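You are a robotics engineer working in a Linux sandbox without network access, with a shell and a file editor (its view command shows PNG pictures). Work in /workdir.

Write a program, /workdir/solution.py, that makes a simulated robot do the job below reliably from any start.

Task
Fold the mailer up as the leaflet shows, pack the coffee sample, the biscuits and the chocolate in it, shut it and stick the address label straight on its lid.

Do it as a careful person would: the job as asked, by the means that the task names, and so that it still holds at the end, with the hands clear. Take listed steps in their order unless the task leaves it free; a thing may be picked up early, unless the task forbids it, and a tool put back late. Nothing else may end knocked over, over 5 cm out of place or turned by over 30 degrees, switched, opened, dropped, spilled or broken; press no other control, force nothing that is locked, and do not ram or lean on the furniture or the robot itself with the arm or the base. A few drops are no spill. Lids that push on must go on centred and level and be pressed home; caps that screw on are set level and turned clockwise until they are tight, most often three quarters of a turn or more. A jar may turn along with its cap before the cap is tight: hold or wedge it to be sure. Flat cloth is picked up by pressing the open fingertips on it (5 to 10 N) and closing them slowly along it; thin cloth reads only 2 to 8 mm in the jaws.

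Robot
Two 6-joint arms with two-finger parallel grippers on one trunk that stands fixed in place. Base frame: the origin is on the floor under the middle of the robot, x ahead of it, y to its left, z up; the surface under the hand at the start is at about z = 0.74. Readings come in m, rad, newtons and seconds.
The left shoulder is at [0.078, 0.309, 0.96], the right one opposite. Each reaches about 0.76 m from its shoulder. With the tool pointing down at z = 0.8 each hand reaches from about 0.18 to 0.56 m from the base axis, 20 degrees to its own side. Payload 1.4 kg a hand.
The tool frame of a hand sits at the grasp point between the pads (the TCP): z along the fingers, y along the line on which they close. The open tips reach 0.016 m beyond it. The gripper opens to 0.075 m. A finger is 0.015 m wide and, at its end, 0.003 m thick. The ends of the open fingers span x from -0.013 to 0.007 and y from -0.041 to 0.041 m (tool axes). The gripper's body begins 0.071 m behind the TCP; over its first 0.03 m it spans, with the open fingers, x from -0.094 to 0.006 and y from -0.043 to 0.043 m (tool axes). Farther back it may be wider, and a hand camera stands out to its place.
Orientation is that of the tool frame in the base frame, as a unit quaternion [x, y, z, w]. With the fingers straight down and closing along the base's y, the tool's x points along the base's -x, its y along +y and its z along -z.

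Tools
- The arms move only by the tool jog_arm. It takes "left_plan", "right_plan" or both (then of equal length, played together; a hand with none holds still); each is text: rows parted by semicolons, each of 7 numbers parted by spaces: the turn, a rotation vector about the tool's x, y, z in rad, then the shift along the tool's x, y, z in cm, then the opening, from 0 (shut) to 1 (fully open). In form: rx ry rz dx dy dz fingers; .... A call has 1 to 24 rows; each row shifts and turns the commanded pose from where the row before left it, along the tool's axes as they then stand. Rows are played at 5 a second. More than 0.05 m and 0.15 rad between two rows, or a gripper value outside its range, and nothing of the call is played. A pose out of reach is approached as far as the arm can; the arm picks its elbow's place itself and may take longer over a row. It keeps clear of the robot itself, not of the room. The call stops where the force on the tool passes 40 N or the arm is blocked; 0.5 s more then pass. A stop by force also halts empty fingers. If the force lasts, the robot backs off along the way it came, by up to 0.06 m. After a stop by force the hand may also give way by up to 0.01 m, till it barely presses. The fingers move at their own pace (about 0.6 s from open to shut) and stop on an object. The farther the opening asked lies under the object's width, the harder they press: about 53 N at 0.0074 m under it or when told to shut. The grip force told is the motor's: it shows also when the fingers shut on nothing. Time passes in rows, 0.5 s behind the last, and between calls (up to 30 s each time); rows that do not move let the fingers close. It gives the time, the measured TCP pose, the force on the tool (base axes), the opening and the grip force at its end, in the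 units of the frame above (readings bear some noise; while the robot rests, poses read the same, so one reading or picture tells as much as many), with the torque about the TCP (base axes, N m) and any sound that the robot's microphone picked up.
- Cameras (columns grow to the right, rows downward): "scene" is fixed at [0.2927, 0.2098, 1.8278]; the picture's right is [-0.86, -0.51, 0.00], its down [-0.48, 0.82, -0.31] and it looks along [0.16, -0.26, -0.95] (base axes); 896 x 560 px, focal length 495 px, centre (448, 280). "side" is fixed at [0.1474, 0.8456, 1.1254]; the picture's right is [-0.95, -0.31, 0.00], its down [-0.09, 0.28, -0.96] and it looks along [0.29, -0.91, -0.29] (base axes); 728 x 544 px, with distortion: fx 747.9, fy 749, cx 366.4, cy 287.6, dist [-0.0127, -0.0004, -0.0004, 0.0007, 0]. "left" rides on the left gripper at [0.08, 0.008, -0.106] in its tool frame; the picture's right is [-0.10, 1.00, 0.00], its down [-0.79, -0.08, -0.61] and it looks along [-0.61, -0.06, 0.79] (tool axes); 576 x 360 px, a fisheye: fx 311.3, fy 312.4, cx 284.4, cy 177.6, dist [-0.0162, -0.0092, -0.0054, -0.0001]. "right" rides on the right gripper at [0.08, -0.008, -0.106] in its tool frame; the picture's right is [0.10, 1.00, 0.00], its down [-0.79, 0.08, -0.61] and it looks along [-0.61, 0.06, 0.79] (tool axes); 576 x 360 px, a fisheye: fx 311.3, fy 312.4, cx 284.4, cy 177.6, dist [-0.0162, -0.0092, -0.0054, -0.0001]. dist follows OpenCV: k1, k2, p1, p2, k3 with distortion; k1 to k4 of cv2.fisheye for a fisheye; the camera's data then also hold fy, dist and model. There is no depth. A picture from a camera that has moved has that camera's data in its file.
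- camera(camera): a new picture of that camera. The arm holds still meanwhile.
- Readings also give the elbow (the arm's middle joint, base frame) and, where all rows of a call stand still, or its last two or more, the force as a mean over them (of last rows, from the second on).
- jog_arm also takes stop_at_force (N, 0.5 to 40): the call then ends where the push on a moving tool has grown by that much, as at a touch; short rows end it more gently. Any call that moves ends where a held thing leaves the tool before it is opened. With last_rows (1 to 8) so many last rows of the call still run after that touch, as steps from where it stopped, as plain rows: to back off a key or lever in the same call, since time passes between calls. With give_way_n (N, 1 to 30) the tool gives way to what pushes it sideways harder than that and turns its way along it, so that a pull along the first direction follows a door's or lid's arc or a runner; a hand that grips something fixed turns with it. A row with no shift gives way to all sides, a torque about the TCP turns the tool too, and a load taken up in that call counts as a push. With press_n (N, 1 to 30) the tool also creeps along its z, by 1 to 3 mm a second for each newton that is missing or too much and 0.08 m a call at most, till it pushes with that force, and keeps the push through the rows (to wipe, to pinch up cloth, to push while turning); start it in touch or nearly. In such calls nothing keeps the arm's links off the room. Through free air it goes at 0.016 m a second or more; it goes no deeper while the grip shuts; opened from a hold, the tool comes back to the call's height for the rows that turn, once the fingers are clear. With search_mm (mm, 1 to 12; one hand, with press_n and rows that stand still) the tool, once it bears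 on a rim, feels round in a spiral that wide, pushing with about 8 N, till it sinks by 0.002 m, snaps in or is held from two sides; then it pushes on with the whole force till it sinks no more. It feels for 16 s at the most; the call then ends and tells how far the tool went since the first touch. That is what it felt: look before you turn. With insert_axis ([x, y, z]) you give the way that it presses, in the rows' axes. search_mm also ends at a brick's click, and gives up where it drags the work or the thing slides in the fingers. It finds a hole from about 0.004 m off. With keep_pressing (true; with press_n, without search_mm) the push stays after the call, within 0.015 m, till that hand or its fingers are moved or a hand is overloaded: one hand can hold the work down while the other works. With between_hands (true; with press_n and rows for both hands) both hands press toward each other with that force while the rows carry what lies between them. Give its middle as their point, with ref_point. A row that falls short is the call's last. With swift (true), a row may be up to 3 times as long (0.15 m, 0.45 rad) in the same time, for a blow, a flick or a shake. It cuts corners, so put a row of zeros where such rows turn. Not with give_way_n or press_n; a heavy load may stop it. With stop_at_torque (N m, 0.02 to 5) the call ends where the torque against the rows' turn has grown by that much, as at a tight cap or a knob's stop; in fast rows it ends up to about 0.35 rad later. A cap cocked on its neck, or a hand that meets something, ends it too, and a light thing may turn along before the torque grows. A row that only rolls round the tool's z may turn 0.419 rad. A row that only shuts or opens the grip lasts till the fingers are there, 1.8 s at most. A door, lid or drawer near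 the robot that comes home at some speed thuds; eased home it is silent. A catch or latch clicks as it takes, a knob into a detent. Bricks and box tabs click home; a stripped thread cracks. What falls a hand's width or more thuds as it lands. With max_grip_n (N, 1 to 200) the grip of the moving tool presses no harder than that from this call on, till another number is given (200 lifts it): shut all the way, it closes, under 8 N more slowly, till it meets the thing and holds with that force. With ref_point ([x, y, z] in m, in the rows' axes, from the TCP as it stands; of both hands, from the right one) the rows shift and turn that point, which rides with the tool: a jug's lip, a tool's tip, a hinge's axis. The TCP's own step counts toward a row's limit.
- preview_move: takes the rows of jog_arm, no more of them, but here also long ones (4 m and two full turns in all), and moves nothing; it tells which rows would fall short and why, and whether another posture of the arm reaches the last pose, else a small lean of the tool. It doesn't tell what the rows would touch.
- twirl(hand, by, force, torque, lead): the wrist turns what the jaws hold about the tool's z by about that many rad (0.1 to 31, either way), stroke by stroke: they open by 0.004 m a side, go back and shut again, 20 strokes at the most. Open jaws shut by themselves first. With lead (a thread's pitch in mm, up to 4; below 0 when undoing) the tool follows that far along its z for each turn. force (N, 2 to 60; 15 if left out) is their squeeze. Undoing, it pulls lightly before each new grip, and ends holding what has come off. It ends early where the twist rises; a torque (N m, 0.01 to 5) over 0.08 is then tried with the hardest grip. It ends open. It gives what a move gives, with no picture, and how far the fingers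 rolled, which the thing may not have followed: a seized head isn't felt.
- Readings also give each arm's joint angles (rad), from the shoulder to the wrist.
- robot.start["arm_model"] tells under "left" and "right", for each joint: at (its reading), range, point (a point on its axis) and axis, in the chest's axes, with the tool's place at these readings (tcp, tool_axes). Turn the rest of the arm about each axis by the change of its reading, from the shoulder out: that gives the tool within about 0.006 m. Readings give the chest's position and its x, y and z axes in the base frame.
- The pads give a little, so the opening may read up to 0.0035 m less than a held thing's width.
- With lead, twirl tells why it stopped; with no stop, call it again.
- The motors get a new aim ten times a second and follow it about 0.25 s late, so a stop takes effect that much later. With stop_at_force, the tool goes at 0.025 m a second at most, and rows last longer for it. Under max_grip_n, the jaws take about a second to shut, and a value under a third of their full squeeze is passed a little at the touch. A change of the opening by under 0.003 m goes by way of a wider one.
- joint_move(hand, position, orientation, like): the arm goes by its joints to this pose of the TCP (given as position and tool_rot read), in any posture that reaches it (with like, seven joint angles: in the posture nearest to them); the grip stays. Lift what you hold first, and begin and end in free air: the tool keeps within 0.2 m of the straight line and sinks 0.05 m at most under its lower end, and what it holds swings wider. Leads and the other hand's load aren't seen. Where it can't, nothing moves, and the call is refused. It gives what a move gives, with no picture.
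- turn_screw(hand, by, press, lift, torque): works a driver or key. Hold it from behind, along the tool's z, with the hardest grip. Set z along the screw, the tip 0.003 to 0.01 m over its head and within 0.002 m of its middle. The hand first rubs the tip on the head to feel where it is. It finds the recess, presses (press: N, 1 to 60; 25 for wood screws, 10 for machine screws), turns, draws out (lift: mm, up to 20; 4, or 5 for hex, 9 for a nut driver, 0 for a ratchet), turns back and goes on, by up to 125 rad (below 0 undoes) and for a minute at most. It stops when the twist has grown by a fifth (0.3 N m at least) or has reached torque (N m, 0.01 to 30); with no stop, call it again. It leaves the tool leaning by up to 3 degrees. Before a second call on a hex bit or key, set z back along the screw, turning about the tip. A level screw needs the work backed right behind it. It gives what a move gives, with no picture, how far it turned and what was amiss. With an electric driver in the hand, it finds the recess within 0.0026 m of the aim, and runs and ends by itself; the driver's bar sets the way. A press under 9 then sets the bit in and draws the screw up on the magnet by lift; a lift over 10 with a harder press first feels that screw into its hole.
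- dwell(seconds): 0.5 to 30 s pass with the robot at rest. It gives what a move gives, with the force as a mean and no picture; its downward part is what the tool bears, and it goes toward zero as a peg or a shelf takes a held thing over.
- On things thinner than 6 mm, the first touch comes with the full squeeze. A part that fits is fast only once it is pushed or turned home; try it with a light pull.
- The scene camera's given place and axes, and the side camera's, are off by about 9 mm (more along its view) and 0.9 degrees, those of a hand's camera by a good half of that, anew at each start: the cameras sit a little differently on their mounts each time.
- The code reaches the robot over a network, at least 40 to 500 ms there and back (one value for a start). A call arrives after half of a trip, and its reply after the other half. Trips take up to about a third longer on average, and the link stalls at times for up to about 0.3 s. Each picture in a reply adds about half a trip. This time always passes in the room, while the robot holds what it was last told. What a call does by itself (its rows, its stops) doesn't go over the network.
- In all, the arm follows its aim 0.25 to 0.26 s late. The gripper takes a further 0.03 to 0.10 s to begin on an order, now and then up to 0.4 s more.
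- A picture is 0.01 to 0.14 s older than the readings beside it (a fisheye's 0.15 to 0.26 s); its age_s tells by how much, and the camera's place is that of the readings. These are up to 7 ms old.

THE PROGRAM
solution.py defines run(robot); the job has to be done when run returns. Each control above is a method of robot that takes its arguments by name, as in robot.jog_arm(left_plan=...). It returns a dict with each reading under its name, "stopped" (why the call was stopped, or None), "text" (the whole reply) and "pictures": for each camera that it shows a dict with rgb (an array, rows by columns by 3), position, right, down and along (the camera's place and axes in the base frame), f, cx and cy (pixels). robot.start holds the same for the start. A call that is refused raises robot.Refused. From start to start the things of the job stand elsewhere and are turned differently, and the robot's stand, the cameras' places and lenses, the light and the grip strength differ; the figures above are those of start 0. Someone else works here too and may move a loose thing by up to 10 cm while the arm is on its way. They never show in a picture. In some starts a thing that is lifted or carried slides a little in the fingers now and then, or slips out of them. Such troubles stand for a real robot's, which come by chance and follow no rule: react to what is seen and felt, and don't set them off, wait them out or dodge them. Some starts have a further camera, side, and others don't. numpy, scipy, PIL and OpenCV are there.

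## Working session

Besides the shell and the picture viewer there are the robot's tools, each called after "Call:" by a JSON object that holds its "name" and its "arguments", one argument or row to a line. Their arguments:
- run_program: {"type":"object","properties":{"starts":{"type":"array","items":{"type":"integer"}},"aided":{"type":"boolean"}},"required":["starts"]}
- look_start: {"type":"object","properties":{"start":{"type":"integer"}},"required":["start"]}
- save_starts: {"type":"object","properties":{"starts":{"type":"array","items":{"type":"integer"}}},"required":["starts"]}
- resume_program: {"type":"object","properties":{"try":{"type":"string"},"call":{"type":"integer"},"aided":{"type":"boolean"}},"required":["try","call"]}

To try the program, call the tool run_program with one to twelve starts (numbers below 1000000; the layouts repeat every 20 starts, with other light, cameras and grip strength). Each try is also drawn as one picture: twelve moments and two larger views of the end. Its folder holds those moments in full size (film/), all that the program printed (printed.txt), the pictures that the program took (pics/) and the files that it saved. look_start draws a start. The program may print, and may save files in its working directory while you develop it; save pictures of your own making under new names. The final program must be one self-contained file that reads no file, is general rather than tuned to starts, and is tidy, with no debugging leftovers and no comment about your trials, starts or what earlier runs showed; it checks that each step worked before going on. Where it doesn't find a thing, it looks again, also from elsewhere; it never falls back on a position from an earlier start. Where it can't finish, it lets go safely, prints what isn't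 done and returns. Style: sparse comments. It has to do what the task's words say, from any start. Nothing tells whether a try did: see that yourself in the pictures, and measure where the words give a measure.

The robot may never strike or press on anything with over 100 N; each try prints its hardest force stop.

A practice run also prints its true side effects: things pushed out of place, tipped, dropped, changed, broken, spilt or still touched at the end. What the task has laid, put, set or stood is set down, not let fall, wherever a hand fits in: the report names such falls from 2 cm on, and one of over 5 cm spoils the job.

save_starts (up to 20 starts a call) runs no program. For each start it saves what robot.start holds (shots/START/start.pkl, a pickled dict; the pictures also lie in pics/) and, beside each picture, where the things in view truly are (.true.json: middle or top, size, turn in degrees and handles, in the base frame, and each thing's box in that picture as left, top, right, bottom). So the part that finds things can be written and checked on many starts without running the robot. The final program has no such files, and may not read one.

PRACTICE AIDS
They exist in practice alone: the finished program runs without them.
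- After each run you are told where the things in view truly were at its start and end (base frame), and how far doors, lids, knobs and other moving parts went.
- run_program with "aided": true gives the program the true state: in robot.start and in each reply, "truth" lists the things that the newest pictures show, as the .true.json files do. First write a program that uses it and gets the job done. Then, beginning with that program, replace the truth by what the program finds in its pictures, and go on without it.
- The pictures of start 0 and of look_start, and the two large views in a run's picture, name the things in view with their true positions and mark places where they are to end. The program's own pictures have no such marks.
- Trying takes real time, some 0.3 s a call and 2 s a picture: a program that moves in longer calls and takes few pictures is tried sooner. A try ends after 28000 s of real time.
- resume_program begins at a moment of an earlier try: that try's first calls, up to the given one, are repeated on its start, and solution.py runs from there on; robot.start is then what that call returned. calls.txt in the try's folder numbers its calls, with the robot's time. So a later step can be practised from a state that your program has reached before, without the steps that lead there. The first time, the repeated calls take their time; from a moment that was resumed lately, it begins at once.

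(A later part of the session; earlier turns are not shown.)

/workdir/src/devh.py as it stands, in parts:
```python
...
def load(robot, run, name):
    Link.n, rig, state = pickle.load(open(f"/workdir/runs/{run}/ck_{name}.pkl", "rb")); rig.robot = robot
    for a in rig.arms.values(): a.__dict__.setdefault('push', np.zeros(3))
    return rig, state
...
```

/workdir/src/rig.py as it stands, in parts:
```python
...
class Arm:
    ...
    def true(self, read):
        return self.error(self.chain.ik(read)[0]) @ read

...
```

```bash
cd /workdir; ls; cat src/MODULES; cat b.sh d.sh; cat src/core.py src/rig.py
```

```text
__pycache__
b.sh
d.sh
dev.py
mont.py
pics
runs
shots
solution.py
src
start0
tmp
src/core.py src/model.py src/rig.py src/calib.py
#!/bin/bash
# build a development solution.py from the modules and an experiment
cd /workdir; cat $(cat src/MODULES) src/devh.py src/$1.py > solution.py; python3 -m py_compile solution.py
#!/bin/bash
cd /workdir; n=$(ls runs | tail -1 | cut -c1-3); for d in runs/${n}_*; do echo "== $d"; tail -n ${1:-60} $d/dbg.txt | cut -c1-${2:-220}; done
import numpy as np
import cv2
from scipy.spatial.transform import Rotation as Rot

HANDS = ("left", "right")
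UP = np.array([0.0, 0.0, 1.0])
DOWN = np.diag([-1.0, 1.0, -1.0])


def vec(*a):
    return np.array(a, float)


def unit(v):
    return np.asarray(v, float) / np.linalg.norm(v)


def rot(axis, deg):
    return Rot.from_rotvec(unit(axis) * np.radians(deg)).as_matrix()


def rz(deg):
    return rot(UP, deg)


def pose(p, R=np.eye(3)):
    T = np.eye(4)
    T[:3, :3], T[:3, 3] = R, p
    return T


def inv(T):
    return pose(-T[:3, :3].T @ T[:3, 3], T[:3, :3].T)


def apply(T, p):
    return np.asarray(p, float) @ T[:3, :3].T + T[:3, 3]


def rotvec(R):
    return Rot.from_matrix(R).as_rotvec()


def twist(x):
    return pose(x[:3], Rot.from_rotvec(x[3:6]).as_matrix())


def blend(A, B, s):
    w = rotvec(A[:3, :3].T @ B[:3, :3])
    return pose(A[:3, 3] + s * (B[:3, 3] - A[:3, 3]), A[:3, :3] @ Rot.from_rotvec(s * w).as_matrix())


def gap(A, B):
    return np.linalg.norm(A[:3, 3] - B[:3, 3]), np.linalg.norm(rotvec(A[:3, :3].T @ B[:3, :3]))


def wrap(deg, period=360.0):
    return (deg + period / 2) % period - period / 2


class Chain:
    """Kinematics of one arm; the dummy third joint is left out."""

    def __init__(self, model, chest):
        keep = [0, 1, 3, 4, 5, 6]
        self.q0 = np.array(model["at"])[keep]
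        self.lo, self.hi = np.array(model["range"])[keep].T
        self.point = np.array(model["point"])[keep] + chest
        self.axis = np.array([unit(model["axis"][k]) for k in keep])
        self.T0 = pose(np.array(model["tcp"]) + chest, Rot.from_matrix(np.array(model["tool_axes"]).T).as_matrix())

    def frames(self, q):
        Rs = Rot.from_rotvec(self.axis * (q - self.q0)[:, None]).as_matrix()
        T, points, axes = np.eye(4), [], []
        for R, p, a in zip(Rs, self.point, self.axis):
            points.append(T[:3, :3] @ p + T[:3, 3])
            axes.append(T[:3, :3] @ a)
            T = T @ pose(p - R @ p, R)
        return T @ self.T0, np.array(points), np.array(axes)

    def fk(self, q):
        return self.frames(q)[0]

    def ik(self, goal):
        """Joint angles for a tool pose (elbow up) and how far, in rad, they stay inside their limits."""
        R = goal[:3, :3]
        w = goal[:3, 3] - R @ vec(0.044, 0, 0.1665) - vec(*self.point[0, :2], self.point[1, 2])
        yaw = np.arctan2(w[1], w[0])
        out, across = vec(np.cos(yaw), np.sin(yaw), 0), vec(-np.sin(yaw), np.cos(yaw), 0)
        pitch = np.arctan2(-R[2, 2], R[:, 2] @ out)
        link = out * np.cos(pitch) - UP * np.sin(pitch)
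        r, h = (w - 0.074 * link) @ out - 0.02, w[2] - 0.074 * link[2]
        upper, fore, span = 0.264, 0.2522, np.hypot(r, h)
        bend = np.arccos(np.clip((span ** 2 - upper ** 2 - fore ** 2) / (2 * upper * fore), -1, 1))
        q2 = np.arctan2(r, h) - np.arctan2(fore * np.sin(bend), upper + fore * np.cos(bend))
        q3 = bend + 0.24
        back = np.cross(link, across)
        roll = np.arctan2(np.cross(-back, R[:, 0]) @ R[:, 2], -back @ R[:, 0])
        side = self.axis[0, 2]
        q = vec(side * yaw, q2, q3, pitch + np.pi / 2 - q2 - q3, np.pi / 2 - side * np.arcsin(R[:, 2] @ across), side * roll)
        return q, min((q - self.lo).min(), (self.hi - q).min(), (upper + fore - 0.008 - span) * 10)


class Camera:
    def __init__(self, pic):
        self.rgb = pic.get("rgb")
        R = np.array([pic["right"], pic["down"], pic["along"]], float).T
        self.T = pose(pic["position"], Rot.from_matrix(R).as_matrix())
        self.f = vec(pic["f"], pic.get("fy", pic["f"]))
        self.c = vec(pic["cx"], pic["cy"])
        self.model = pic.get("model")
        self.dist = np.array(pic.get("dist", np.zeros(5)), float)

    def pixels(self, local):
        x = local[..., :2]
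        if self.model == "fisheye":
            r = np.linalg.norm(x, axis=-1) + 1e-12
            t = np.arctan2(r, local[..., 2])
            k, t2 = self.dist, np.minimum(t * t, 2.0)
            x = x * (t * (1 + t2 * (k[0] + t2 * (k[1] + t2 * (k[2] + t2 * k[3])))) / r)[..., None]
        else:
            x = x / np.maximum(local[..., 2:], 1e-6)
            r2 = np.minimum((x * x).sum(-1, keepdims=True), 2.0)
            x = x * (1 + r2 * (self.dist[0] + r2 * self.dist[1]))
        return x * self.f + self.c

    def project(self, points, T=None):
        return self.pixels(apply(inv(self.T if T is None else T), points))

    def rays(self, px):
        x = (np.asarray(px, float) - self.c) / self.f
        r = np.linalg.norm(x, axis=-1, keepdims=True) + 1e-12
        t, k = r.copy(), self.dist
        for _ in range(8):
            t2 = t * t
            t = r / (1 + t2 * (k[0] + t2 * (k[1] + (t2 * (k[2] + t2 * k[3]) if self.model == "fisheye" else 0))))
        if self.model != "fisheye":
            t = np.arctan(t)
        return np.concatenate([x / r * np.sin(t), np.cos(t)], -1)

    def on_plane(self, px, z, T=None):
        T = self.T if T is None else T
        d = self.rays(px) @ T[:3, :3].T
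        return T[:3, 3] + d * ((z - T[2, 3]) / d[..., 2])[..., None]

    def top_view(self, frame, lo, hi, step, T=None):
        """The plane z = 0 of a frame, with rows along its x and columns along its y."""
        a, b = np.meshgrid(np.arange(lo[0], hi[0], step), np.arange(lo[1], hi[1], step), indexing="ij")
        px = self.project(apply(frame, np.stack([a, b, 0 * a], -1)), T).astype(np.float32)
        return cv2.remap(self.rgb, px[..., 0], px[..., 1], cv2.INTER_LINEAR)


class Failed(Exception):
    pass


TIP = vec(0, 0, 0.016)
FRICTION = np.radians([0.3, 0.72, 0.58, 0.46, 0.4, 0.47])
STIFFNESS = vec(75, 75, 75, 12, 12, 10)
FLEX = np.radians([0, 0.06, 0.04, 0.45, 0.5, 0])
# Calibration of an arm: joint offsets, shift and tilt of its base, shift and turn of its camera, wrist flex.
CAL_SIGMA = np.r_[[0.012, 0.02, 0.02, 0.04, 0.04, 0.06], [0.01] * 3, [0.008] * 3, [0.004] * 3, [0.007] * 3, [0.003] * 2]


def tool(web, lean=0.0, toward=None):
    """Fingers down with their webs at one heading, then leant to point toward another (degrees)."""
    toward = web if toward is None else toward
    return rot(rz(toward)[:, 1], -lean) @ rz(web) @ DOWN


def at_tip(p, R, tip=TIP):
    return pose(np.asarray(p, float) - R @ tip, R)


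class Arm:
    def __init__(self, name, start):
        self.name, self.side = name, SIDES[name]
        self.chain = Chain(start["arm_model"][name], np.array(start["chest position"]))
        self.cal = np.zeros(len(CAL_SIGMA))
        self.take(start)
        self.grip = min(1.0, self.width / 0.075)
        self.rebase()

    def take(self, reply):
        self.read = pose(reply[self.name + "_position"], Rot.from_quat(reply[self.name + "_tool_rot"]).as_matrix())
        self.q = self.chain.ik(self.read)[0]
        self.width = reply[self.name + "_grip_width"]
        self.force = np.array(reply[self.name + "_force"])

    def rebase(self):
        self.sent, self.aim, self.lead, self.push = self.read.copy(), self.read.copy(), np.zeros(6), np.zeros(3)

    def error(self, q, cal=None):
        """The motion that takes the tool from where it is read to where it is."""
        cal = self.cal if cal is None else cal
        T, pts, axes = self.chain.frames(q)
        masses = np.array([(pts[1] + pts[2]) / 2, (pts[2] + pts[3]) / 2, pts[3], apply(T, (-0.04, 0, -0.11))])
        lever = masses[None] - pts[:, None]
        torque = 9.81 * (lever[..., 0] * axes[:, None, 1] - lever[..., 1] * axes[:, None, 0])
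        load = (torque * vec(1.4, 1.0, 0.5, 1.0) * (np.arange(6)[:, None] <= vec(1, 2, 3, 5))).sum(1)
        flex = FLEX + np.r_[0, 0, 0, cal[18:20], 0]
        base = pose(pts[0]) @ twist(cal[6:12]) @ pose(-pts[0])
        return base @ self.chain.fk(q + cal[:6] + flex * load) @ inv(T)

    def true(self, read):
        return self.error(self.chain.ik(read)[0]) @ read

    def as_read(self, goal):
        read = goal
        for _ in range(4):
            read = inv(self.error(self.chain.ik(read)[0])) @ goal
        return read

    @property
    def pose(self):
        return self.true(self.read)

    @property
    def goal(self):
        return self.true(self.aim)

    @property
    def tip(self):
        return apply(self.pose, TIP)

    def room(self, goal):
        return self.chain.ik(self.as_read(goal))[1]

    def row(self, aim, lead, grip):
        """One row toward a pose as read, with the joints led on by their friction and by the push."""
        q = self.chain.ik(aim)[0]
        T, points, axes = self.chain.frames(q)
        load = np.cross(axes, apply(T, TIP) - points) @ self.push / STIFFNESS
        sent = self.chain.fk(q + lead + load) @ inv(T) @ aim
        step = inv(self.sent) @ sent
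        self.sent, self.aim, self.lead, self.grip = sent, aim, lead, grip
        return " ".join("%.5f" % x for x in [*rotvec(step[:3, :3]), *step[:3, 3] * 100, grip])


class Rig:
    def __init__(self, robot):
        self.robot = robot
        self.arms = {name: Arm(name, robot.start) for name in HANDS}
        self.left, self.right = self.arms["left"], self.arms["right"]
        self.scene_cal = np.zeros(6)
        self.heard = ""

    def other(self, arm):
        return self.left if arm is self.right else self.right

    def play(self, rows, **options):
        for k in range(0, len(next(iter(rows.values()))), 24):
            reply = self.robot.jog_arm(**{a.name + "_plan": ";".join(r[k:k + 24]) for a, r in rows.items()}, **options)
            self.heard += reply["text"]
            for arm in self.arms.values():
                arm.take(reply)
            if reply["stopped"]:
                for arm in rows:
                    arm.rebase()
                return reply["stopped"]

    def move(self, paths, grip=None, push=None, speed=0.16, spin=24.0, settle=False, **options):
        """Takes the arms together through their lists of true poses; grip maps arms to openings."""
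        paths = {a: [a.as_read(T) for T in (p if isinstance(p, list) else [p])] for a, p in paths.items()}
        grip = {a: (grip or {}).get(a, a.grip) for a in paths}
        aims = {a: [a.aim] for a in paths}
        for k in range(max(map(len, paths.values()))):
            legs = {a: (aims[a][-1], p[min(k, len(p) - 1)]) for a, p in paths.items()}
            n = max(max(d / speed, np.degrees(t) / spin) for d, t in (gap(*leg) for leg in legs.values()))
            n = max(1, int(np.ceil(5 * n)))
            for a, leg in legs.items():
                aims[a] += [blend(*leg, (i + 1) / n) for i in range(n)]
        ramp = 3.0
        change = max(np.abs(np.array((push or {}).get(a, (0, 0, 0))) - a.push).max() for a in paths)
        for a in paths:
            aims[a] += aims[a][-1:] * (int(np.ceil(change / ramp)) + 1 - len(aims[a]))
        joints = {a: [a.chain.ik(T) for T in aims[a]] for a in paths}
        for a, solved in joints.items():
            if min(room for _, room in solved[1:]) < min(0.01, solved[0][1] - 0.005):
                raise Failed(f"the {a.name} arm cannot reach {np.round(aims[a][-1][:3, 3], 3)}")
        rows = {a: [] for a in paths}
        for a, solved in joints.items():
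            force = np.array((push or {}).get(a, (0, 0, 0)), float)
            for aim, (q0, _), (q1, _) in zip(aims[a][1:], solved, solved[1:]):
                lead = np.clip(a.lead + 6 * (q1 - q0), -FRICTION, FRICTION)
                a.push = a.push + np.clip(force - a.push, -ramp, ramp)
                rows[a].append(a.row(aim, lead, grip[a]))
        stopped = self.play(rows, **options)
        if settle and not stopped:
            self.settle(*paths)
        return stopped

    def settle(self, *arms, within=0.0008):
        """Takes up what friction has left between the aim and the reading."""
        for _ in range(4):
            rows = {}
            for a in arms:
                shift, turn = gap(a.aim, a.read)
                if shift > within or turn > 0.008:
                    miss = a.chain.ik(a.aim)[0] - a.q
                    pulling = miss * (a.lead + miss) > 0.5 * FRICTION * np.abs(miss)
                    lead = np.where(pulling, a.lead + miss, 0.8 * FRICTION * np.sign(miss))
                    lead = np.clip(np.where(np.abs(miss) > 0.0012, lead, a.lead), -3 * FRICTION, 3 * FRICTION)
                    rows[a] = [a.row(a.aim, lead, a.grip)]
            if not rows:
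                return
            self.play(rows)

    def set_grip(self, grips, **options):
        return self.play({a: [a.row(a.aim, a.lead, g)] for a, g in grips.items()}, **options)

    def look(self, arm=None):
        """A picture from a hand or the scene camera, placed where the camera truly is."""
        name = arm.name if arm else "scene"
        view = View(self.robot.camera(camera=name)["pictures"][name])
        view.told, view.arm = view.T, arm
        if arm:
            view.q, view.tool, view.width = arm.q, arm.read, arm.width
        view.T = self.placed(view)
        return view

    def placed(self, view, cal=None):
        if view.arm is None:
            return view.told @ twist(self.scene_cal if cal is None else cal)
        cal = view.arm.cal if cal is None else cal
        return view.arm.error(view.q, cal) @ view.told @ twist(cal[12:18])
```

```bash
cd /workdir; cat src/model.py src/calib.py src/devh.py src/x1.py
```

```text
# The mailer's frame: origin in the middle of its floor panel, x toward the lid, y to the left.
TABLE = 0.74
HALF = 0.0015
SIDES = {"left": 1, "right": -1}


def mirrored(half):
    return half + [(u, -v) for u, v in half[::-1]]


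def build_panels():
    """name: (parent, point on the crease, direction away from the crease, outline), in mm on the flat blank."""
    P = {"floor": (None, (0, 0), (1, 0), mirrored([(-59, 93.2), (59, 93.2)]))}
    P["front"] = ("floor", (-59, 0), (-1, 0), mirrored([(-129, 90), (-59, 90)]))
    P["back"] = ("floor", (59, 0), (1, 0), mirrored([(59, 90), (130.2, 90)]))
    P["lid"] = ("back", (130.2, 0), (1, 0), mirrored([(130.2, 81.5), (243.5, 81.5)]))
    P["tuck"] = ("lid", (243.5, 0), (1, 0), mirrored([(243.5, 77), (288, 77), (297, 74.5), (303.5, 68), (306, 59)]))
    for side, s in SIDES.items():
        def add(name, parent, v, outline):
            P[f"{side} {name}"] = (parent, (0, s * v), (0, s), [(a, s * b) for a, b in outline])
        ear = [(62.5, 90), (127, 90), (127, 119), (111, 144), (62.5, 144)]
        add("front ear", "front", 90, [(-a, b) for a, b in ear])
        add("back ear", "back", 90, ear)
        add("outer", "floor", 93.2, [(-59, 93.2), (59, 93.2), (59, 164.3), (-59, 164.3)])
        add("top", f"{side} outer", 164.3, [(-55.5, 164.3), (55.5, 164.3), (55.5, 171.3), (-55.5, 171.3)])
        add("inner", f"{side} top", 171.3, [(-55.5, 171.3), (55.5, 171.3), (52, 239), (-52, 239)])
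        add("wing", "lid", 81.5, [(132, 81.5), (238, 81.5), (215, 143), (183, 143), (166, 132), (151, 118), (139, 101)])
    panels = {}
    for name, (parent, at, away, outline) in P.items():
        pts = np.array(outline, float) / 1000
        if cv2.contourArea(pts.astype(np.float32), True) < 0:
            pts = pts[::-1]
        panels[name] = (parent, vec(*at, 0) / 1000, np.cross(vec(*away, 0), UP), pts)
    return panels


PANELS = build_panels()
NAMES = list(PANELS)


def fold(angles):
    """Pose of each panel in the mailer's frame for the given crease angles in degrees."""
    out = {}
    for name, (parent, at, axis, _) in PANELS.items():
        T = out[parent] if parent else np.eye(4)
        if angles.get(name):
            R = cv2.Rodrigues(axis * np.radians(angles[name]))[0]
            T = T @ pose(at - R @ at, R)
        out[name] = T
    return np.array(list(out.values()))


def outline_samples(spacing=0.004):
    index, points, normals = [], [], []
    for k, (_, _, _, pts) in enumerate(PANELS.values()):
        for a, b in zip(pts, np.roll(pts, -1, 0)):
            n = max(1, int(np.linalg.norm(b - a) / spacing))
            for s in (np.arange(n) + 0.5) / n:
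                p = a + s * (b - a)
                notch = p[0] < -0.12 and abs(p[1]) < 0.014
                tab = abs(p[1]) > 0.235 and 0.016 < abs(p[0]) < 0.046
                if not (notch or tab):
                    index.append(k), points.append((*p, 0)), normals.append(unit((b[1] - a[1], a[0] - b[0], 0)))
    return np.array(index), np.array(points), np.array(normals)


RIM_PANEL, RIM, RIM_OUT = outline_samples()


def cast(placed, origin, rays):
    """Distance to, and index of, the first panel that each ray meets (-1 for none)."""
    depth, first = np.full(len(rays), np.inf), np.full(len(rays), -1)
    for k, (T, (_, _, _, pts)) in enumerate(zip(placed, PANELS.values())):
        o, d = apply(inv(T), origin), rays @ T[:3, :3]
        edge = np.roll(pts, -1, 0) - pts
        out = np.c_[edge[:, 1], -edge[:, 0]]
        for z in (-HALF, 0, HALF):
            t = (z - o[2]) / np.where(np.abs(d[:, 2]) < 1e-9, 1e-9, d[:, 2])
            hit = (t > 0) & (t < depth) & ((o[:2] + t[:, None] * d[:, :2]) @ out.T <= (pts * out).sum(1)).all(1)
            depth[hit], first[hit] = t[hit], k
    return depth, first


def sample(image, px):
    shape = px.shape[:-1]
    px = px.astype(np.float32).reshape(shape[0], -1, 2)
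    out = cv2.remap(image, px[..., 0], px[..., 1], cv2.INTER_LINEAR, borderMode=cv2.BORDER_CONSTANT, borderValue=np.nan)
    return out.reshape(shape)


class View(Camera):
    """A picture prepared for finding card: its brownness, and where the dark robot hides things."""

    def __init__(self, pic):
        super().__init__(pic)
        f = cv2.GaussianBlur(self.rgb.astype(np.float32), (0, 0), 0.7) + 4
        self.brown = np.log(f[..., 0] / f[..., 2])
        self.light = np.log(f.mean(2))
        dark = (f.max(2) < 0.36 * np.percentile(f.max(2), 85)).astype(np.uint8)
        dark = cv2.dilate(cv2.morphologyEx(dark, cv2.MORPH_OPEN, np.ones((4, 4), np.uint8)), np.ones((7, 7), np.uint8))
        self.dark = dark > 0
        self.clean = np.where(self.dark, np.nan, self.brown).astype(np.float32)

    def silhouette(self, T, placed, reach, use=None):
        """Outline points with card on one side and none on the other, and where the picture shows them."""
        M = placed[RIM_PANEL]
        P = np.einsum("nij,nj->ni", M[:, :3, :3], RIM) + M[:, :3, 3]
        along = np.einsum("nij,nj->ni", M[:, :3, :3], np.cross(UP, RIM_OUT))
        out = np.einsum("nij,nj->ni", M[:, :3, :3], RIM_OUT)
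        px = self.project(P, T)
        t = self.project(P + 0.001 * along, T) - px
        n = np.c_[t[:, 1], -t[:, 0]] / (np.linalg.norm(t, axis=1, keepdims=True) + 1e-9)
        n *= np.sign(((self.project(P + 0.001 * out, T) - px) * n).sum(1) + 1e-12)[:, None]
        lift = HALF * np.sign(((self.project(P + 0.001 * M[:, :3, 2], T) - px) * n).sum(1))
        local = RIM + lift[:, None] * UP
        px = self.project(P + lift[:, None] * M[:, :3, 2], T)
        h, w = self.brown.shape
        ok = (px > 3).all(1) & (px < (w - 4, h - 4)).all(1) & (apply(inv(T), P)[:, 2] > 0.01)
        if use is not None:
            ok &= np.isin(RIM_PANEL, [NAMES.index(name) for name in use])
        k = np.flatnonzero(ok)
        for d in (1.5, 4, min(reach, 12)):
            k = k[cast(placed, T[:3, 3], self.rays(px[k] + d * n[k]) @ T[:3, :3].T)[1] < 0]
        if not len(k):
            return k, local[k], n[k], px[k], np.zeros(0)
        s = np.arange(-reach - 4, reach + 4.1, 0.5)
        prof = sample(self.clean, px[k, None] + s[None, :, None] * n[k, None])
        c = np.nan_to_num(prof).cumsum(1)
        bad = np.isnan(prof).cumsum(1)
        wide = (2 * c[:, 7:-8] - c[:, :-15] - c[:, 14:-1]) / 7
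        step = np.where(bad[:, 14:-1] > bad[:, :-15], -1, wide)
        at = s[7:-8] + 0.25
        best = np.argmax(np.minimum(step, 0.3) * (1 - 0.3 * (at / (reach + 1)) ** 2), 1)
        rows = np.arange(len(k))
        near = np.clip(best[:, None] + np.arange(-3, 4), 0, len(at) - 1)
        peak = np.maximum(step[rows[:, None], near] - 0.7 * step[rows, best][:, None], 0) + 1e-9
        shift = (peak * at[near]).sum(1) / peak.sum(1)
        strength = np.where(np.isnan(prof[:, len(s) // 2]), np.nan, step[rows, best])
        return k, local[k], n[k], px[k] + shift[:, None] * n[k], strength


def fit_outline(views, state, x, sigma, reaches, use=None):
    """Fits x, where state(x) gives the cameras' poses in the mailer's frame and the crease angles.

    Returns x, its information matrix and the share of the visible outline that agrees."""
    prior, x, sigma = np.array(x, float), np.array(x, float), np.array(sigma, float)
    for reach in reaches:
        cams, angles = state(x)
        placed = fold(angles)
        found, seen = [], 0
        for view, T in zip(views, cams):
            k, local, n, target, strength = view.silhouette(T, placed, reach, use)
            good = np.nan_to_num(strength) > 0.08
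            seen += np.isfinite(strength).sum()
            found.append((RIM_PANEL[k[good]], local[good], n[good], target[good]))

        def residuals(x):
            cams, angles = state(x)
            placed, r = fold(angles), []
            for view, T, (panel, local, n, target) in zip(views, cams, found):
                P = np.einsum("nij,nj->ni", placed[panel, :3, :3], local) + placed[panel, :3, 3]
                r.append(((view.project(P, T) - target) * n).sum(1))
            return np.concatenate(r)

        r0, x0 = residuals(x), x.copy()
        J = np.array([(residuals(x + d) - r0) * 100 for d in np.diag(sigma) / 100]).T
        z = np.zeros(len(x))
        for scale in np.geomspace(reach, max(0.6, reach / 6), 6):
            w = 0.3 / (1 + ((r0 + J @ z) / scale) ** 2) ** 2 / max(1, reach / 6) ** 2
            H = (J * w[:, None]).T @ J
            z = -np.linalg.solve(H + np.eye(len(x)), J.T @ (w * r0) + (x0 - prior) / sigma)
        x = x0 + z * sigma
    agree = int((np.abs(residuals(x)) < 1.5).sum())
    return x, H / np.outer(sigma, sigma), agree, seen


def on_table(x, y, yaw):
    return pose((x, y, TABLE + HALF), rz(yaw))


def heading_of(T):
    return np.degrees(np.arctan2(T[1, 0], T[0, 0]))


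def find_blank(view):
    """The flat blank's frame in a picture of the whole table, by matching its outline."""
    step, lo, hi = 0.005, vec(-0.15, -0.75), vec(0.95, 0.7)
    a, b = np.meshgrid(np.arange(lo[0], hi[0], step), np.arange(lo[1], hi[1], step), indexing="ij")
    top = sample(view.clean, view.project(np.stack([a, b, 0 * a + TABLE], -1)))
    wood = np.nanmedian(top[(a > 0.2) & (a < 0.7) & (np.abs(b) < 0.5)])
    card = np.nan_to_num(np.clip((top - wood - 0.12) / 0.08, -1, 1)).astype(np.float32)
    best = (-np.inf, None)
    for yaw in range(-60, 61, 3):
        mask = np.zeros((141, 141), np.uint8)
        for _, _, _, pts in PANELS.values():
            cv2.fillPoly(mask, [np.round((pts @ rz(yaw)[:2, :2].T / step)[:, ::-1] + 70).astype(np.int32)], 1)
        template = 2.0 * mask - cv2.dilate(mask, np.ones((9, 9), np.uint8))
        score = cv2.matchTemplate(card, template.astype(np.float32), cv2.TM_CCORR) / np.abs(template).sum()
        i, j = np.unravel_index(score.argmax(), score.shape)
        if score[i, j] > best[0]:
            best = (score[i, j], on_table(*(lo + step * vec(i + 70, j + 70)), yaw))
    return best[1] if best[0] > 0.4 else None


def locate_camera(view, frame, loose):
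    """The camera's pose in the flat blank's frame and its covariance, or None."""
    best = None
    for turn in (0, -6, 6, -12, 12) if loose else (0,):
        guess = inv(frame) @ view.T
        guess[:3, :3] = rz(turn) @ guess[:3, :3]
        reaches = (36, 30, 24, 16, 10, 6, 4, 3) if loose else (16, 10, 6, 4, 3)
        x, info, agree, seen = fit_outline([view], lambda x: ([guess @ twist(x)], {}), np.zeros(6), [0.02] * 3 + [0.06] * 3, reaches)
        if agree > max(100, 0.8 * seen):
            floor = np.diag([0.0005] * 3 + [0.002] * 3) ** 2
            best = guess @ twist(x), 0.3 * np.linalg.inv(info + np.eye(6)) + floor
            break
    return best


def tip_points(width):
    return np.array([(0.0055, s * (width / 2 + 0.0012), 0.016) for s in (-1, 1)])


def find_tips(view):
    """Pixels of the two open fingertips in a hand's own picture, or None against a dark ground."""
    out = []
    for guess in view.project(apply(view.tool, tip_points(view.width)), view.told):
        x0, y0 = int(guess[0]) - 30, int(guess[1]) - 34
        roi = view.rgb[y0:y0 + 68, x0:x0 + 60].max(2).astype(np.float32)
        roi = cv2.resize(roi, None, fx=4, fy=4, interpolation=cv2.INTER_CUBIC)
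        lo, hi = np.percentile(roi, (3, 55))
        _, label, stats, _ = cv2.connectedComponentsWithStats((roi < (lo + hi) / 2).astype(np.uint8))
        ys, xs = np.nonzero(label == 1 + np.argmax(stats[1:, 4]))
        end = xs[(ys >= ys.min() + 8) & (ys < ys.min() + 20)]
        if hi < 2.2 * lo or ys.min() < 4 or not len(end) or np.ptp(end) > 56:
            return None
        out.append((x0 + (end.mean() + 0.5) / 4 - 0.5, y0 + ys.min() / 4 - 0.5))
    return np.array(out)


def adjust(rig, frame, sights):
    """Fits both arms, the scene camera and the blank's place to all sights of the blank so far."""
    n = len(CAL_SIGMA)
    part = {rig.left: slice(0, n), rig.right: slice(n, 2 * n), None: slice(2 * n, 2 * n + 6)}
    sigma = np.r_[CAL_SIGMA, CAL_SIGMA, 0.006, 0.006, 0.012, [0.01] * 3]
    x = np.r_[rig.left.cal, rig.right.cal, rig.scene_cal, frame[:2, 3], heading_of(frame)]
    whiten = [np.linalg.inv(np.linalg.cholesky(cov)) for _, _, cov in sights]
    tips = {}
    for view, _, _ in sights:
        if view.arm and view.tips is not None:
            tips.setdefault(view.arm, (view, []))[1].append(view.tips)

    def residuals(x):
        blank, r = on_table(*x[-3:]), [x[:-3] / sigma]
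        for (view, seen, _), W in zip(sights, whiten):
            D = inv(blank @ seen) @ rig.placed(view, x[part[view.arm]])
            r.append(W @ np.r_[D[:3, 3], rotvec(D[:3, :3])])
        for arm, (view, found) in tips.items():
            px = view.project(apply(view.tool, tip_points(view.width)), view.told @ twist(x[part[arm]][12:18]))
            r.append((px - np.median(found, 0)).ravel() / 0.7)
        return np.concatenate(r)

    scale = np.r_[sigma, 0.02, 0.02, 2.0]
    for _ in range(3):
        r = residuals(x)
        J = np.array([(residuals(x + d) - r) * 1000 for d in np.diag(scale) / 1000]).T
        x = x - scale * np.linalg.lstsq(J, r, rcond=None)[0]
    rig.left.cal, rig.right.cal, rig.scene_cal = x[part[rig.left]], x[part[rig.right]], x[part[None]]
    return on_table(*x[-3:]), np.sqrt(np.mean(residuals(x)[len(sigma):] ** 2))


def parked(arm):
    return pose((0.27, arm.side * 0.4, 0.99), tool(arm.side * 10))


def calibration_poses(arm, frame):
    """Varied poses from which the hand's camera sees the blank."""
    centre, base = apply(frame, (0.02, 0, 0)), arm.chain.point[0]
    poses = []
    for ahead, aside, height, lean, swing, roll in (
            (0.0, 0.03, 0.17, 15, 0, 0), (0.03, 0.09, 0.10, 5, 25, -25), (0.02, -0.01, 0.11, 40, -10, 10),
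            (-0.01, 0.05, 0.12, 25, 35, 55), (0.05, 0.06, 0.12, 30, -30, -60), (0.0, 0.02, 0.09, 12, 0, 0)):
        p = centre + vec(ahead, arm.side * aside, height)
        p[0] = max(p[0], 0.31)
        heading = np.degrees(np.arctan2(p[1] - base[1], p[0] - base[0])) + arm.side * swing
        for _ in range(12):
            T = pose(p, tool(heading - arm.side * roll, lean, heading))
            if arm.room(T) > 0.15:
                poses.append(T)
                break
            p = p + 0.015 * unit(np.r_[base[:2] - p[:2], 0])
    return poses


def calibrate(rig):
    """Uses the flat blank as a target to learn where the hands and cameras truly are."""
    for _ in range(3):
        rig.move({a: parked(a) for a in rig.arms.values()}, {a: 1 for a in rig.arms.values()})
        view = rig.look()
        frame = find_blank(view)
        sight = None if frame is None else locate_camera(view, frame, False)
        if sight is None:
            continue
        sights = [(view, *sight)]
        frame, _ = adjust(rig, frame, sights)
        for arm in rig.arms.values():
            for T in calibration_poses(arm, frame):
                rig.move({arm: T})
                view = rig.look(arm)
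                view.tips = find_tips(view)
                sight = locate_camera(view, frame, sum(v.arm is arm for v, _, _ in sights) < 3)
                if sight is not None:
                    sights.append((view, *sight))
                    frame, misfit = adjust(rig, frame, sights)
            rig.move({arm: parked(arm)})
        counts = [sum(v.arm is arm for v, _, _ in sights) for arm in rig.arms.values()]
        note("calibration", counts, misfit)
        if min(counts) >= 4 and misfit < 2.0:
            return frame
    raise Failed("the flat mailer could not be found and measured")


import pickle, glob, os, sys, time, traceback
np.set_printoptions(suppress=True, linewidth=220, precision=3)
_dbg = open("dbg.txt", "w")
def note(*a):
    print(f"[{Link.n}]", *[("%.3f" % x if isinstance(x, float) else x) for x in a], file=_dbg, flush=True)
class Link:
    n = 0; truth = {}; last = None
    def __init__(s, robot): s.r = robot; s.start = robot.start; s.Refused = robot.Refused
    def __getattr__(s, name):
        def call(**kw):
            r = getattr(s.r, name)(**kw); Link.n += 1
            t = r.get("truth")
            if t: Link.truth = {x["name"]: x for x in t}
            if name != "camera": Link.last = r
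            if r.get("stopped"): note("STOPPED", r["stopped"])
            for l in r["text"].split("\n"):
                if l.split(":")[0] not in KNOWN and name != "camera" and not l.startswith(("left", "right", "chest")): note("TEXT", l[:200])
            return r
        return call
KNOWN = {"time_s", ""}
def short(n): return "".join(w[0].upper() if w in ("left", "right") else w[:5] for w in n.split()[1:] if w != "wall")
def tr(rig, label="", cams=("scene",), only=None):
    A = {}; m = None
    for c in cams:
        r = rig.robot.camera(camera=c)
        for n, t in Link.truth.items():
            if "now" in t: A[short(n)] = t["now"]
            if n == "mailer": m = t
    note(label, m and (m["centre"], m["yaw"] + 90, m["tilt"]), " ".join(f"{k}={v:.0f}" for k, v in sorted(A.items()) if abs(v) >= 0.7))
def st(arm, F, label=""):
    note(label, arm.name[0], "tip", (apply(inv(F), arm.tip) * 1e3).round(1), "miss", (inv(F)[:3, :3] @ (arm.tip - apply(arm.goal, TIP)) * 1e3).round(1), "F", (inv(F)[:3, :3] @ arm.force).round(1), "w %.1f" % (arm.width * 1e3))
def save(name, rig, **state):
    link, rig.robot = rig.robot, None
    pickle.dump((Link.n, rig, state), open(f"ck_{name}.pkl", "wb"), protocol=4); rig.robot = link; note("CHECKPOINT", name)
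def load(robot, run, name):
    Link.n, rig, state = pickle.load(open(f"/workdir/runs/{run}/ck_{name}.pkl", "rb")); rig.robot = robot
    for a in rig.arms.values(): a.__dict__.setdefault('push', np.zeros(3))
    return rig, state
def run(robot):
    import types
    mod = types.ModuleType("sol"); sys.modules["sol"] = mod
    for k, v in list(globals().items()):
        if isinstance(v, type) and v.__module__ == __name__: v.__module__ = "sol"; setattr(mod, k, v)
    try: main(Link(robot))
    except Exception: note(traceback.format_exc()); print("CRASH")
def main(robot):
    rig,S=load(robot,'010_start17','hold'); F=S['F']; W=F[:3,:3]
    L,R=rig.left,rig.right
    g=.5; tip=vec(0,-g*0.0375,0.016)
    for lean,f in ((0,3),(0,6),(15,3),(15,6),(30,3),(30,6),(42,3),(42,6)):
        P=lambda v,z:F@at_tip((0,v,z),tool(0,lean,90),tip)
        t=lambda:(apply(inv(F)@R.pose,tip)*1e3).round(1)
        rig.move({R:P(-.248,0.02)},{R:g},settle=True)
        rig.move({R:P(-.248,0.0)},push={R:(0,0,-2)},speed=0.03); a=t()
        rig.move({R:P(-.238,0)},push={R:W@(0,f+1,-2)},speed=0.02); b=t()
        rig.move({R:P(-.236,0.008)},push={R:W@(0,f,0)},speed=0.02); c=t()
        rig.move({R:P(-.235,0.02)},push={R:W@(0,f,0.5)},speed=0.02); tr(rig,f'{lean} {f} {a} {b} {c} {t()}',('right',))
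        rig.move({R:P(-.25,0.02)},speed=0.05)
        rig.move({R:[P(-.225,0.03),P(-.225,-.002),P(-.225,.02)]},speed=0.05)
```

View /workdir/start0/pics/000_scene.png

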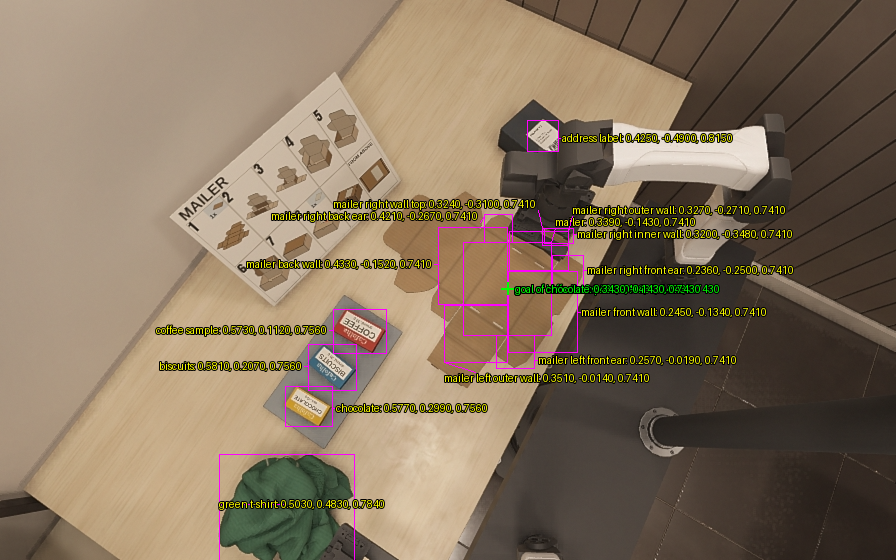

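View /workdir/start0/pics/000_side.png

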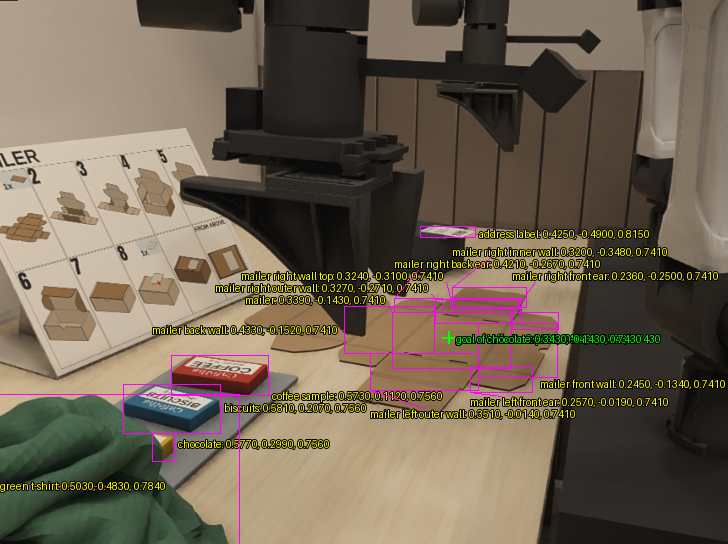

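```bash
cd /workdir; cat dev.py mont.py; ls runs runs/012_start17 | head -60; python3 - <<'E'
import json,glob
for s in range(20):
    t=json.load(open(glob.glob(f'shots/{s}/pics/*scene.true.json')[0]))
    if isinstance(t,dict): t=t.get('things',t)
    d={x['name']:x for x in t}
    m=d['mailer']
    print(s, m['centre'], m['yaw']+90, [ (k,v.get('centre') or v.get('top'),v.get('yaw')) for k,v in d.items() if not k.startswith('mailer')])
E
```

```text
import sys,pickle,glob,os,time
import numpy as np
np.set_printoptions(suppress=True,linewidth=220,precision=3)
for f in ('core','model'): exec(open(f'/workdir/src/{f}.py').read(),globals())
from PIL import Image
def overlay(v,T,angles,z=2):
    im=cv2.resize(v.rgb,None,fx=z,fy=z,interpolation=cv2.INTER_CUBIC); placed=fold(angles)
    M=placed[RIM_PANEL]; P=np.einsum('nij,nj->ni',M[:,:3,:3],RIM)+M[:,:3,3]
    d=P-T[:3,3]; L=np.linalg.norm(d,axis=1); dep,_=cast(placed,T[:3,3],d/L[:,None])
    for p,vis in zip(v.project(P,T),dep>L-0.008):
        if vis and abs(p).max()<3000: cv2.circle(im,tuple(np.round((p+.5)*z-.5).astype(int).tolist()),1,(0,255,255),-1)
    return im
def show(ims,cols,w=None,out='/workdir/tmp/m.png'):
    w=w or ims[0].shape[1]; h=int(w*ims[0].shape[0]/ims[0].shape[1])
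    M=np.zeros((-(-len(ims)//cols)*h,cols*w,3),np.uint8)
    for k,i in enumerate(ims): M[k//cols*h:k//cols*h+h,k%cols*w:k%cols*w+w]=cv2.resize(i,(w,h),interpolation=cv2.INTER_AREA)
    Image.fromarray(M).save(out)
import sys,glob
from PIL import Image, ImageDraw
def mont(files,cols,w,out,crop=None):
    ims=[Image.open(f).convert('RGB') for f in files]
    if crop: ims=[i.crop(crop) for i in ims]
    h=int(w*ims[0].size[1]/ims[0].size[0])
    M=Image.new('RGB',(cols*w,-(-len(ims)//cols)*h))
    for k,(i,f) in enumerate(zip(ims,files)):
        i=i.resize((w,h),Image.LANCZOS); ImageDraw.Draw(i).text((3,3),f.split('/')[-1][:-4],fill=(255,255,0)); M.paste(i,((k%cols)*w,(k//cols)*h))
    M.save(out)
if __name__=='__main__':
    # mont.py run cols width pattern...
    d=sorted(glob.glob('runs/*'))[-1] if sys.argv[1]=='-' else glob.glob('runs/%03d_*'%int(sys.argv[1]))[0]
    crop=None; fs=[]
    for p in sys.argv[4:]:
        if p.startswith('crop='): crop=tuple(map(int,p[5:].split(',')))
        else: fs+=sorted(glob.glob(d+'/pics/'+p+'.png'))
    mont(fs,int(sys.argv[2]),int(sys.argv[3]),'tmp/m.png',crop); print(d,len(fs))
runs:
002_start19
003_start19
004_start11
004_start8
005_start11
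005_start8
006_start17
007_start17
008_start17
009_start17
010_start17
011_start17
012_start17

runs/012_start17:
calls.txt
dbg.txt
film
film.png
pics
printed.txt
solution.py
0 [0.339, -0.143, 0.741] -5.0 [('coffee sample', [0.573, 0.112, 0.756], 2.0), ('biscuits', [0.581, 0.207, 0.756], -7.0), ('chocolate', [0.577, 0.299, 0.756], 1.0), ('address label', [0.425, -0.49, 0.815], -104.0), ('green t-shirt', [0.503, 0.483, 0.784], None)]
1 [0.3, -0.044, 0.741] 12.0 [('coffee sample', [0.289, 0.321, 0.756], -79.0), ('biscuits', [0.384, 0.33, 0.756], -88.0), ('chocolate', [0.474, 0.348, 0.756], -80.0), ('address label', [0.402, -0.361, 0.815], -103.0)]
2 [0.31, -0.223, 0.741] -26.0 [('coffee sample', [0.422, 0.21, 0.756], -101.0), ('biscuits', [0.513, 0.182, 0.756], -110.0), ('chocolate', [0.603, 0.166, 0.756], -102.0), ('address label', [0.403, -0.541, 0.815], -65.0), ('green t-shirt', [0.453, 0.433, 0.784], None)]
3 [0.389, -0.06, 0.741] 21.0 [('coffee sample', [0.573, 0.361, 0.756], 107.0), ('biscuits', [0.48, 0.343, 0.756], 98.0), ('chocolate', [0.392, 0.315, 0.756], 106.0), ('address label', [0.471, -0.403, 0.815], -60.0)]
4 [0.418, -0.133, 0.741] 5.0 [('coffee sample', [0.406, 0.259, 0.756], -80.0), ('biscuits', [0.501, 0.266, 0.756], -89.0), ('chocolate', [0.592, 0.283, 0.756], -81.0), ('address label', [0.516, -0.45, 0.815], -82.0)]
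5 [0.358, -0.097, 0.741] 35.0 [('coffee sample', [0.616, 0.315, 0.756], 92.0), ('biscuits', [0.521, 0.322, 0.756], 83.0), ('chocolate', [0.429, 0.318, 0.756], 91.0), ('address label', [0.428, -0.431, 0.815], -99.0), ('green t-shirt', [0.453, 0.533, 0.784], None)]
6 [0.3, -0.075, 0.741] -33.0 [('coffee sample', [0.523, 0.312, 0.756], -99.0), ('biscuits', [0.615, 0.287, 0.756], -108.0), ('chocolate', [0.707, 0.274, 0.756], -100.0), ('address label', [0.381, -0.434, 0.815], -83.0), ('green t-shirt', [0.453, 0.533, 0.784], None)]
7 [0.322, -0.022, 0.741] -24.0 [('coffee sample', [0.489, 0.388, 0.756], -88.0), ('biscuits', [0.584, 0.381, 0.756], -97.0), ('chocolate', [0.676, 0.386, 0.756], -89.0), ('address label', [0.384, -0.337, 0.815], -62.0), ('green t-shirt', [0.452, 0.633, 0.784], None)]
8 [0.344, -0.008, 0.741] -19.0 [('coffee sample', [0.326, 0.375, 0.756], -90.0), ('biscuits', [0.421, 0.365, 0.756], -99.0), ('chocolate', [0.513, 0.365, 0.756], -91.0), ('address label', [0.43, -0.347, 0.815], -95.0), ('gift goods board', [0.421, 0.369, 0.744], -94.0)]
9 [0.292, -0.099, 0.741] 27.0 [('coffee sample', [0.614, 0.277, 0.756], 85.0), ('biscuits', [0.521, 0.296, 0.756], 76.0), ('chocolate', [0.429, 0.304, 0.756], 84.0), ('address label', [0.453, -0.426, 0.815], -126.0), ('green t-shirt', [0.453, 0.533, 0.784], None)]
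10 [0.414, -0.094, 0.741] 6.0 [('coffee sample', [0.616, 0.3, 0.756], 85.0), ('biscuits', [0.523, 0.319, 0.756], 76.0), ('chocolate', [0.431, 0.327, 0.756], 84.0), ('address label', [0.471, -0.459, 0.815], -85.0), ('green t-shirt', [0.503, 0.533, 0.784], None)]
11 [0.346, -0.016, 0.741] 17.0 [('coffee sample', [0.522, 0.394, 0.756], -93.0), ('biscuits', [0.615, 0.378, 0.756], -102.0), ('chocolate', [0.708, 0.374, 0.756], -94.0), ('address label', [0.42, -0.34, 0.815], -62.0)]
12 [0.44, -0.053, 0.741] 4.0 [('coffee sample', [0.405, 0.312, 0.756], -105.0), ('biscuits', [0.494, 0.278, 0.756], -114.0), ('chocolate', [0.583, 0.256, 0.756], -106.0), ('address label', [0.558, -0.413, 0.815], -123.0)]
13 [0.343, -0.146, 0.741] 26.0 [('coffee sample', [0.652, 0.213, 0.756], 88.0), ('biscuits', [0.558, 0.226, 0.756], 79.0), ('chocolate', [0.465, 0.228, 0.756], 87.0), ('address label', [0.461, -0.471, 0.815], -87.0)]
14 [0.398, -0.143, 0.741] 9.0 [('coffee sample', [0.58, 0.14, 0.756], 4.0), ('biscuits', [0.583, 0.235, 0.756], -5.0), ('chocolate', [0.575, 0.327, 0.756], 3.0), ('address label', [0.495, -0.467, 0.815], -77.0), ('green t-shirt', [0.503, 0.533, 0.784], None)]
15 [0.329, -0.136, 0.741] 6.0 [('coffee sample', [0.438, 0.277, 0.756], -78.0), ('biscuits', [0.533, 0.286, 0.756], -87.0), ('chocolate', [0.623, 0.305, 0.756], -79.0), ('address label', [0.425, -0.427, 0.815], -112.0), ('green t-shirt', [0.453, 0.533, 0.784], None)]
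16 [0.439, -0.052, 0.741] 21.0 [('coffee sample', [0.438, 0.303, 0.756], -91.0), ('biscuits', [0.532, 0.291, 0.756], -100.0), ('chocolate', [0.625, 0.291, 0.756], -92.0), ('address label', [0.488, -0.376, 0.815], -94.0), ('green t-shirt', [0.553, 0.583, 0.784], None)]
17 [0.341, -0.033, 0.741] -11.0 [('coffee sample', [0.593, 0.288, 0.756], 88.0), ('biscuits', [0.499, 0.302, 0.756], 79.0), ('chocolate', [0.407, 0.305, 0.756], 87.0), ('address label', [0.436, -0.362, 0.815], -101.0)]
18 [0.405, -0.13, 0.741] -21.0 [('coffee sample', [0.736, 0.199, 0.756], 79.0), ('biscuits', [0.645, 0.228, 0.756], 70.0), ('chocolate', [0.554, 0.245, 0.756], 78.0), ('address label', [0.475, -0.491, 0.815], -107.0), ('green t-shirt', [0.553, 0.483, 0.784], None)]
19 [0.437, 0.015, 0.741] 25.0 [('coffee sample', [0.433, 0.36, 0.756], -76.0), ('biscuits', [0.528, 0.373, 0.756], -85.0), ('chocolate', [0.617, 0.397, 0.756], -77.0), ('address label', [0.506, -0.313, 0.815], -104.0), ('label feeder', [0.545, -0.323, 0.777], -104.0), ('green t-shirt', [0.553, 0.633, 0.784], None), ('gift goods board', [0.527, 0.377, 0.744], -80.0)]
```

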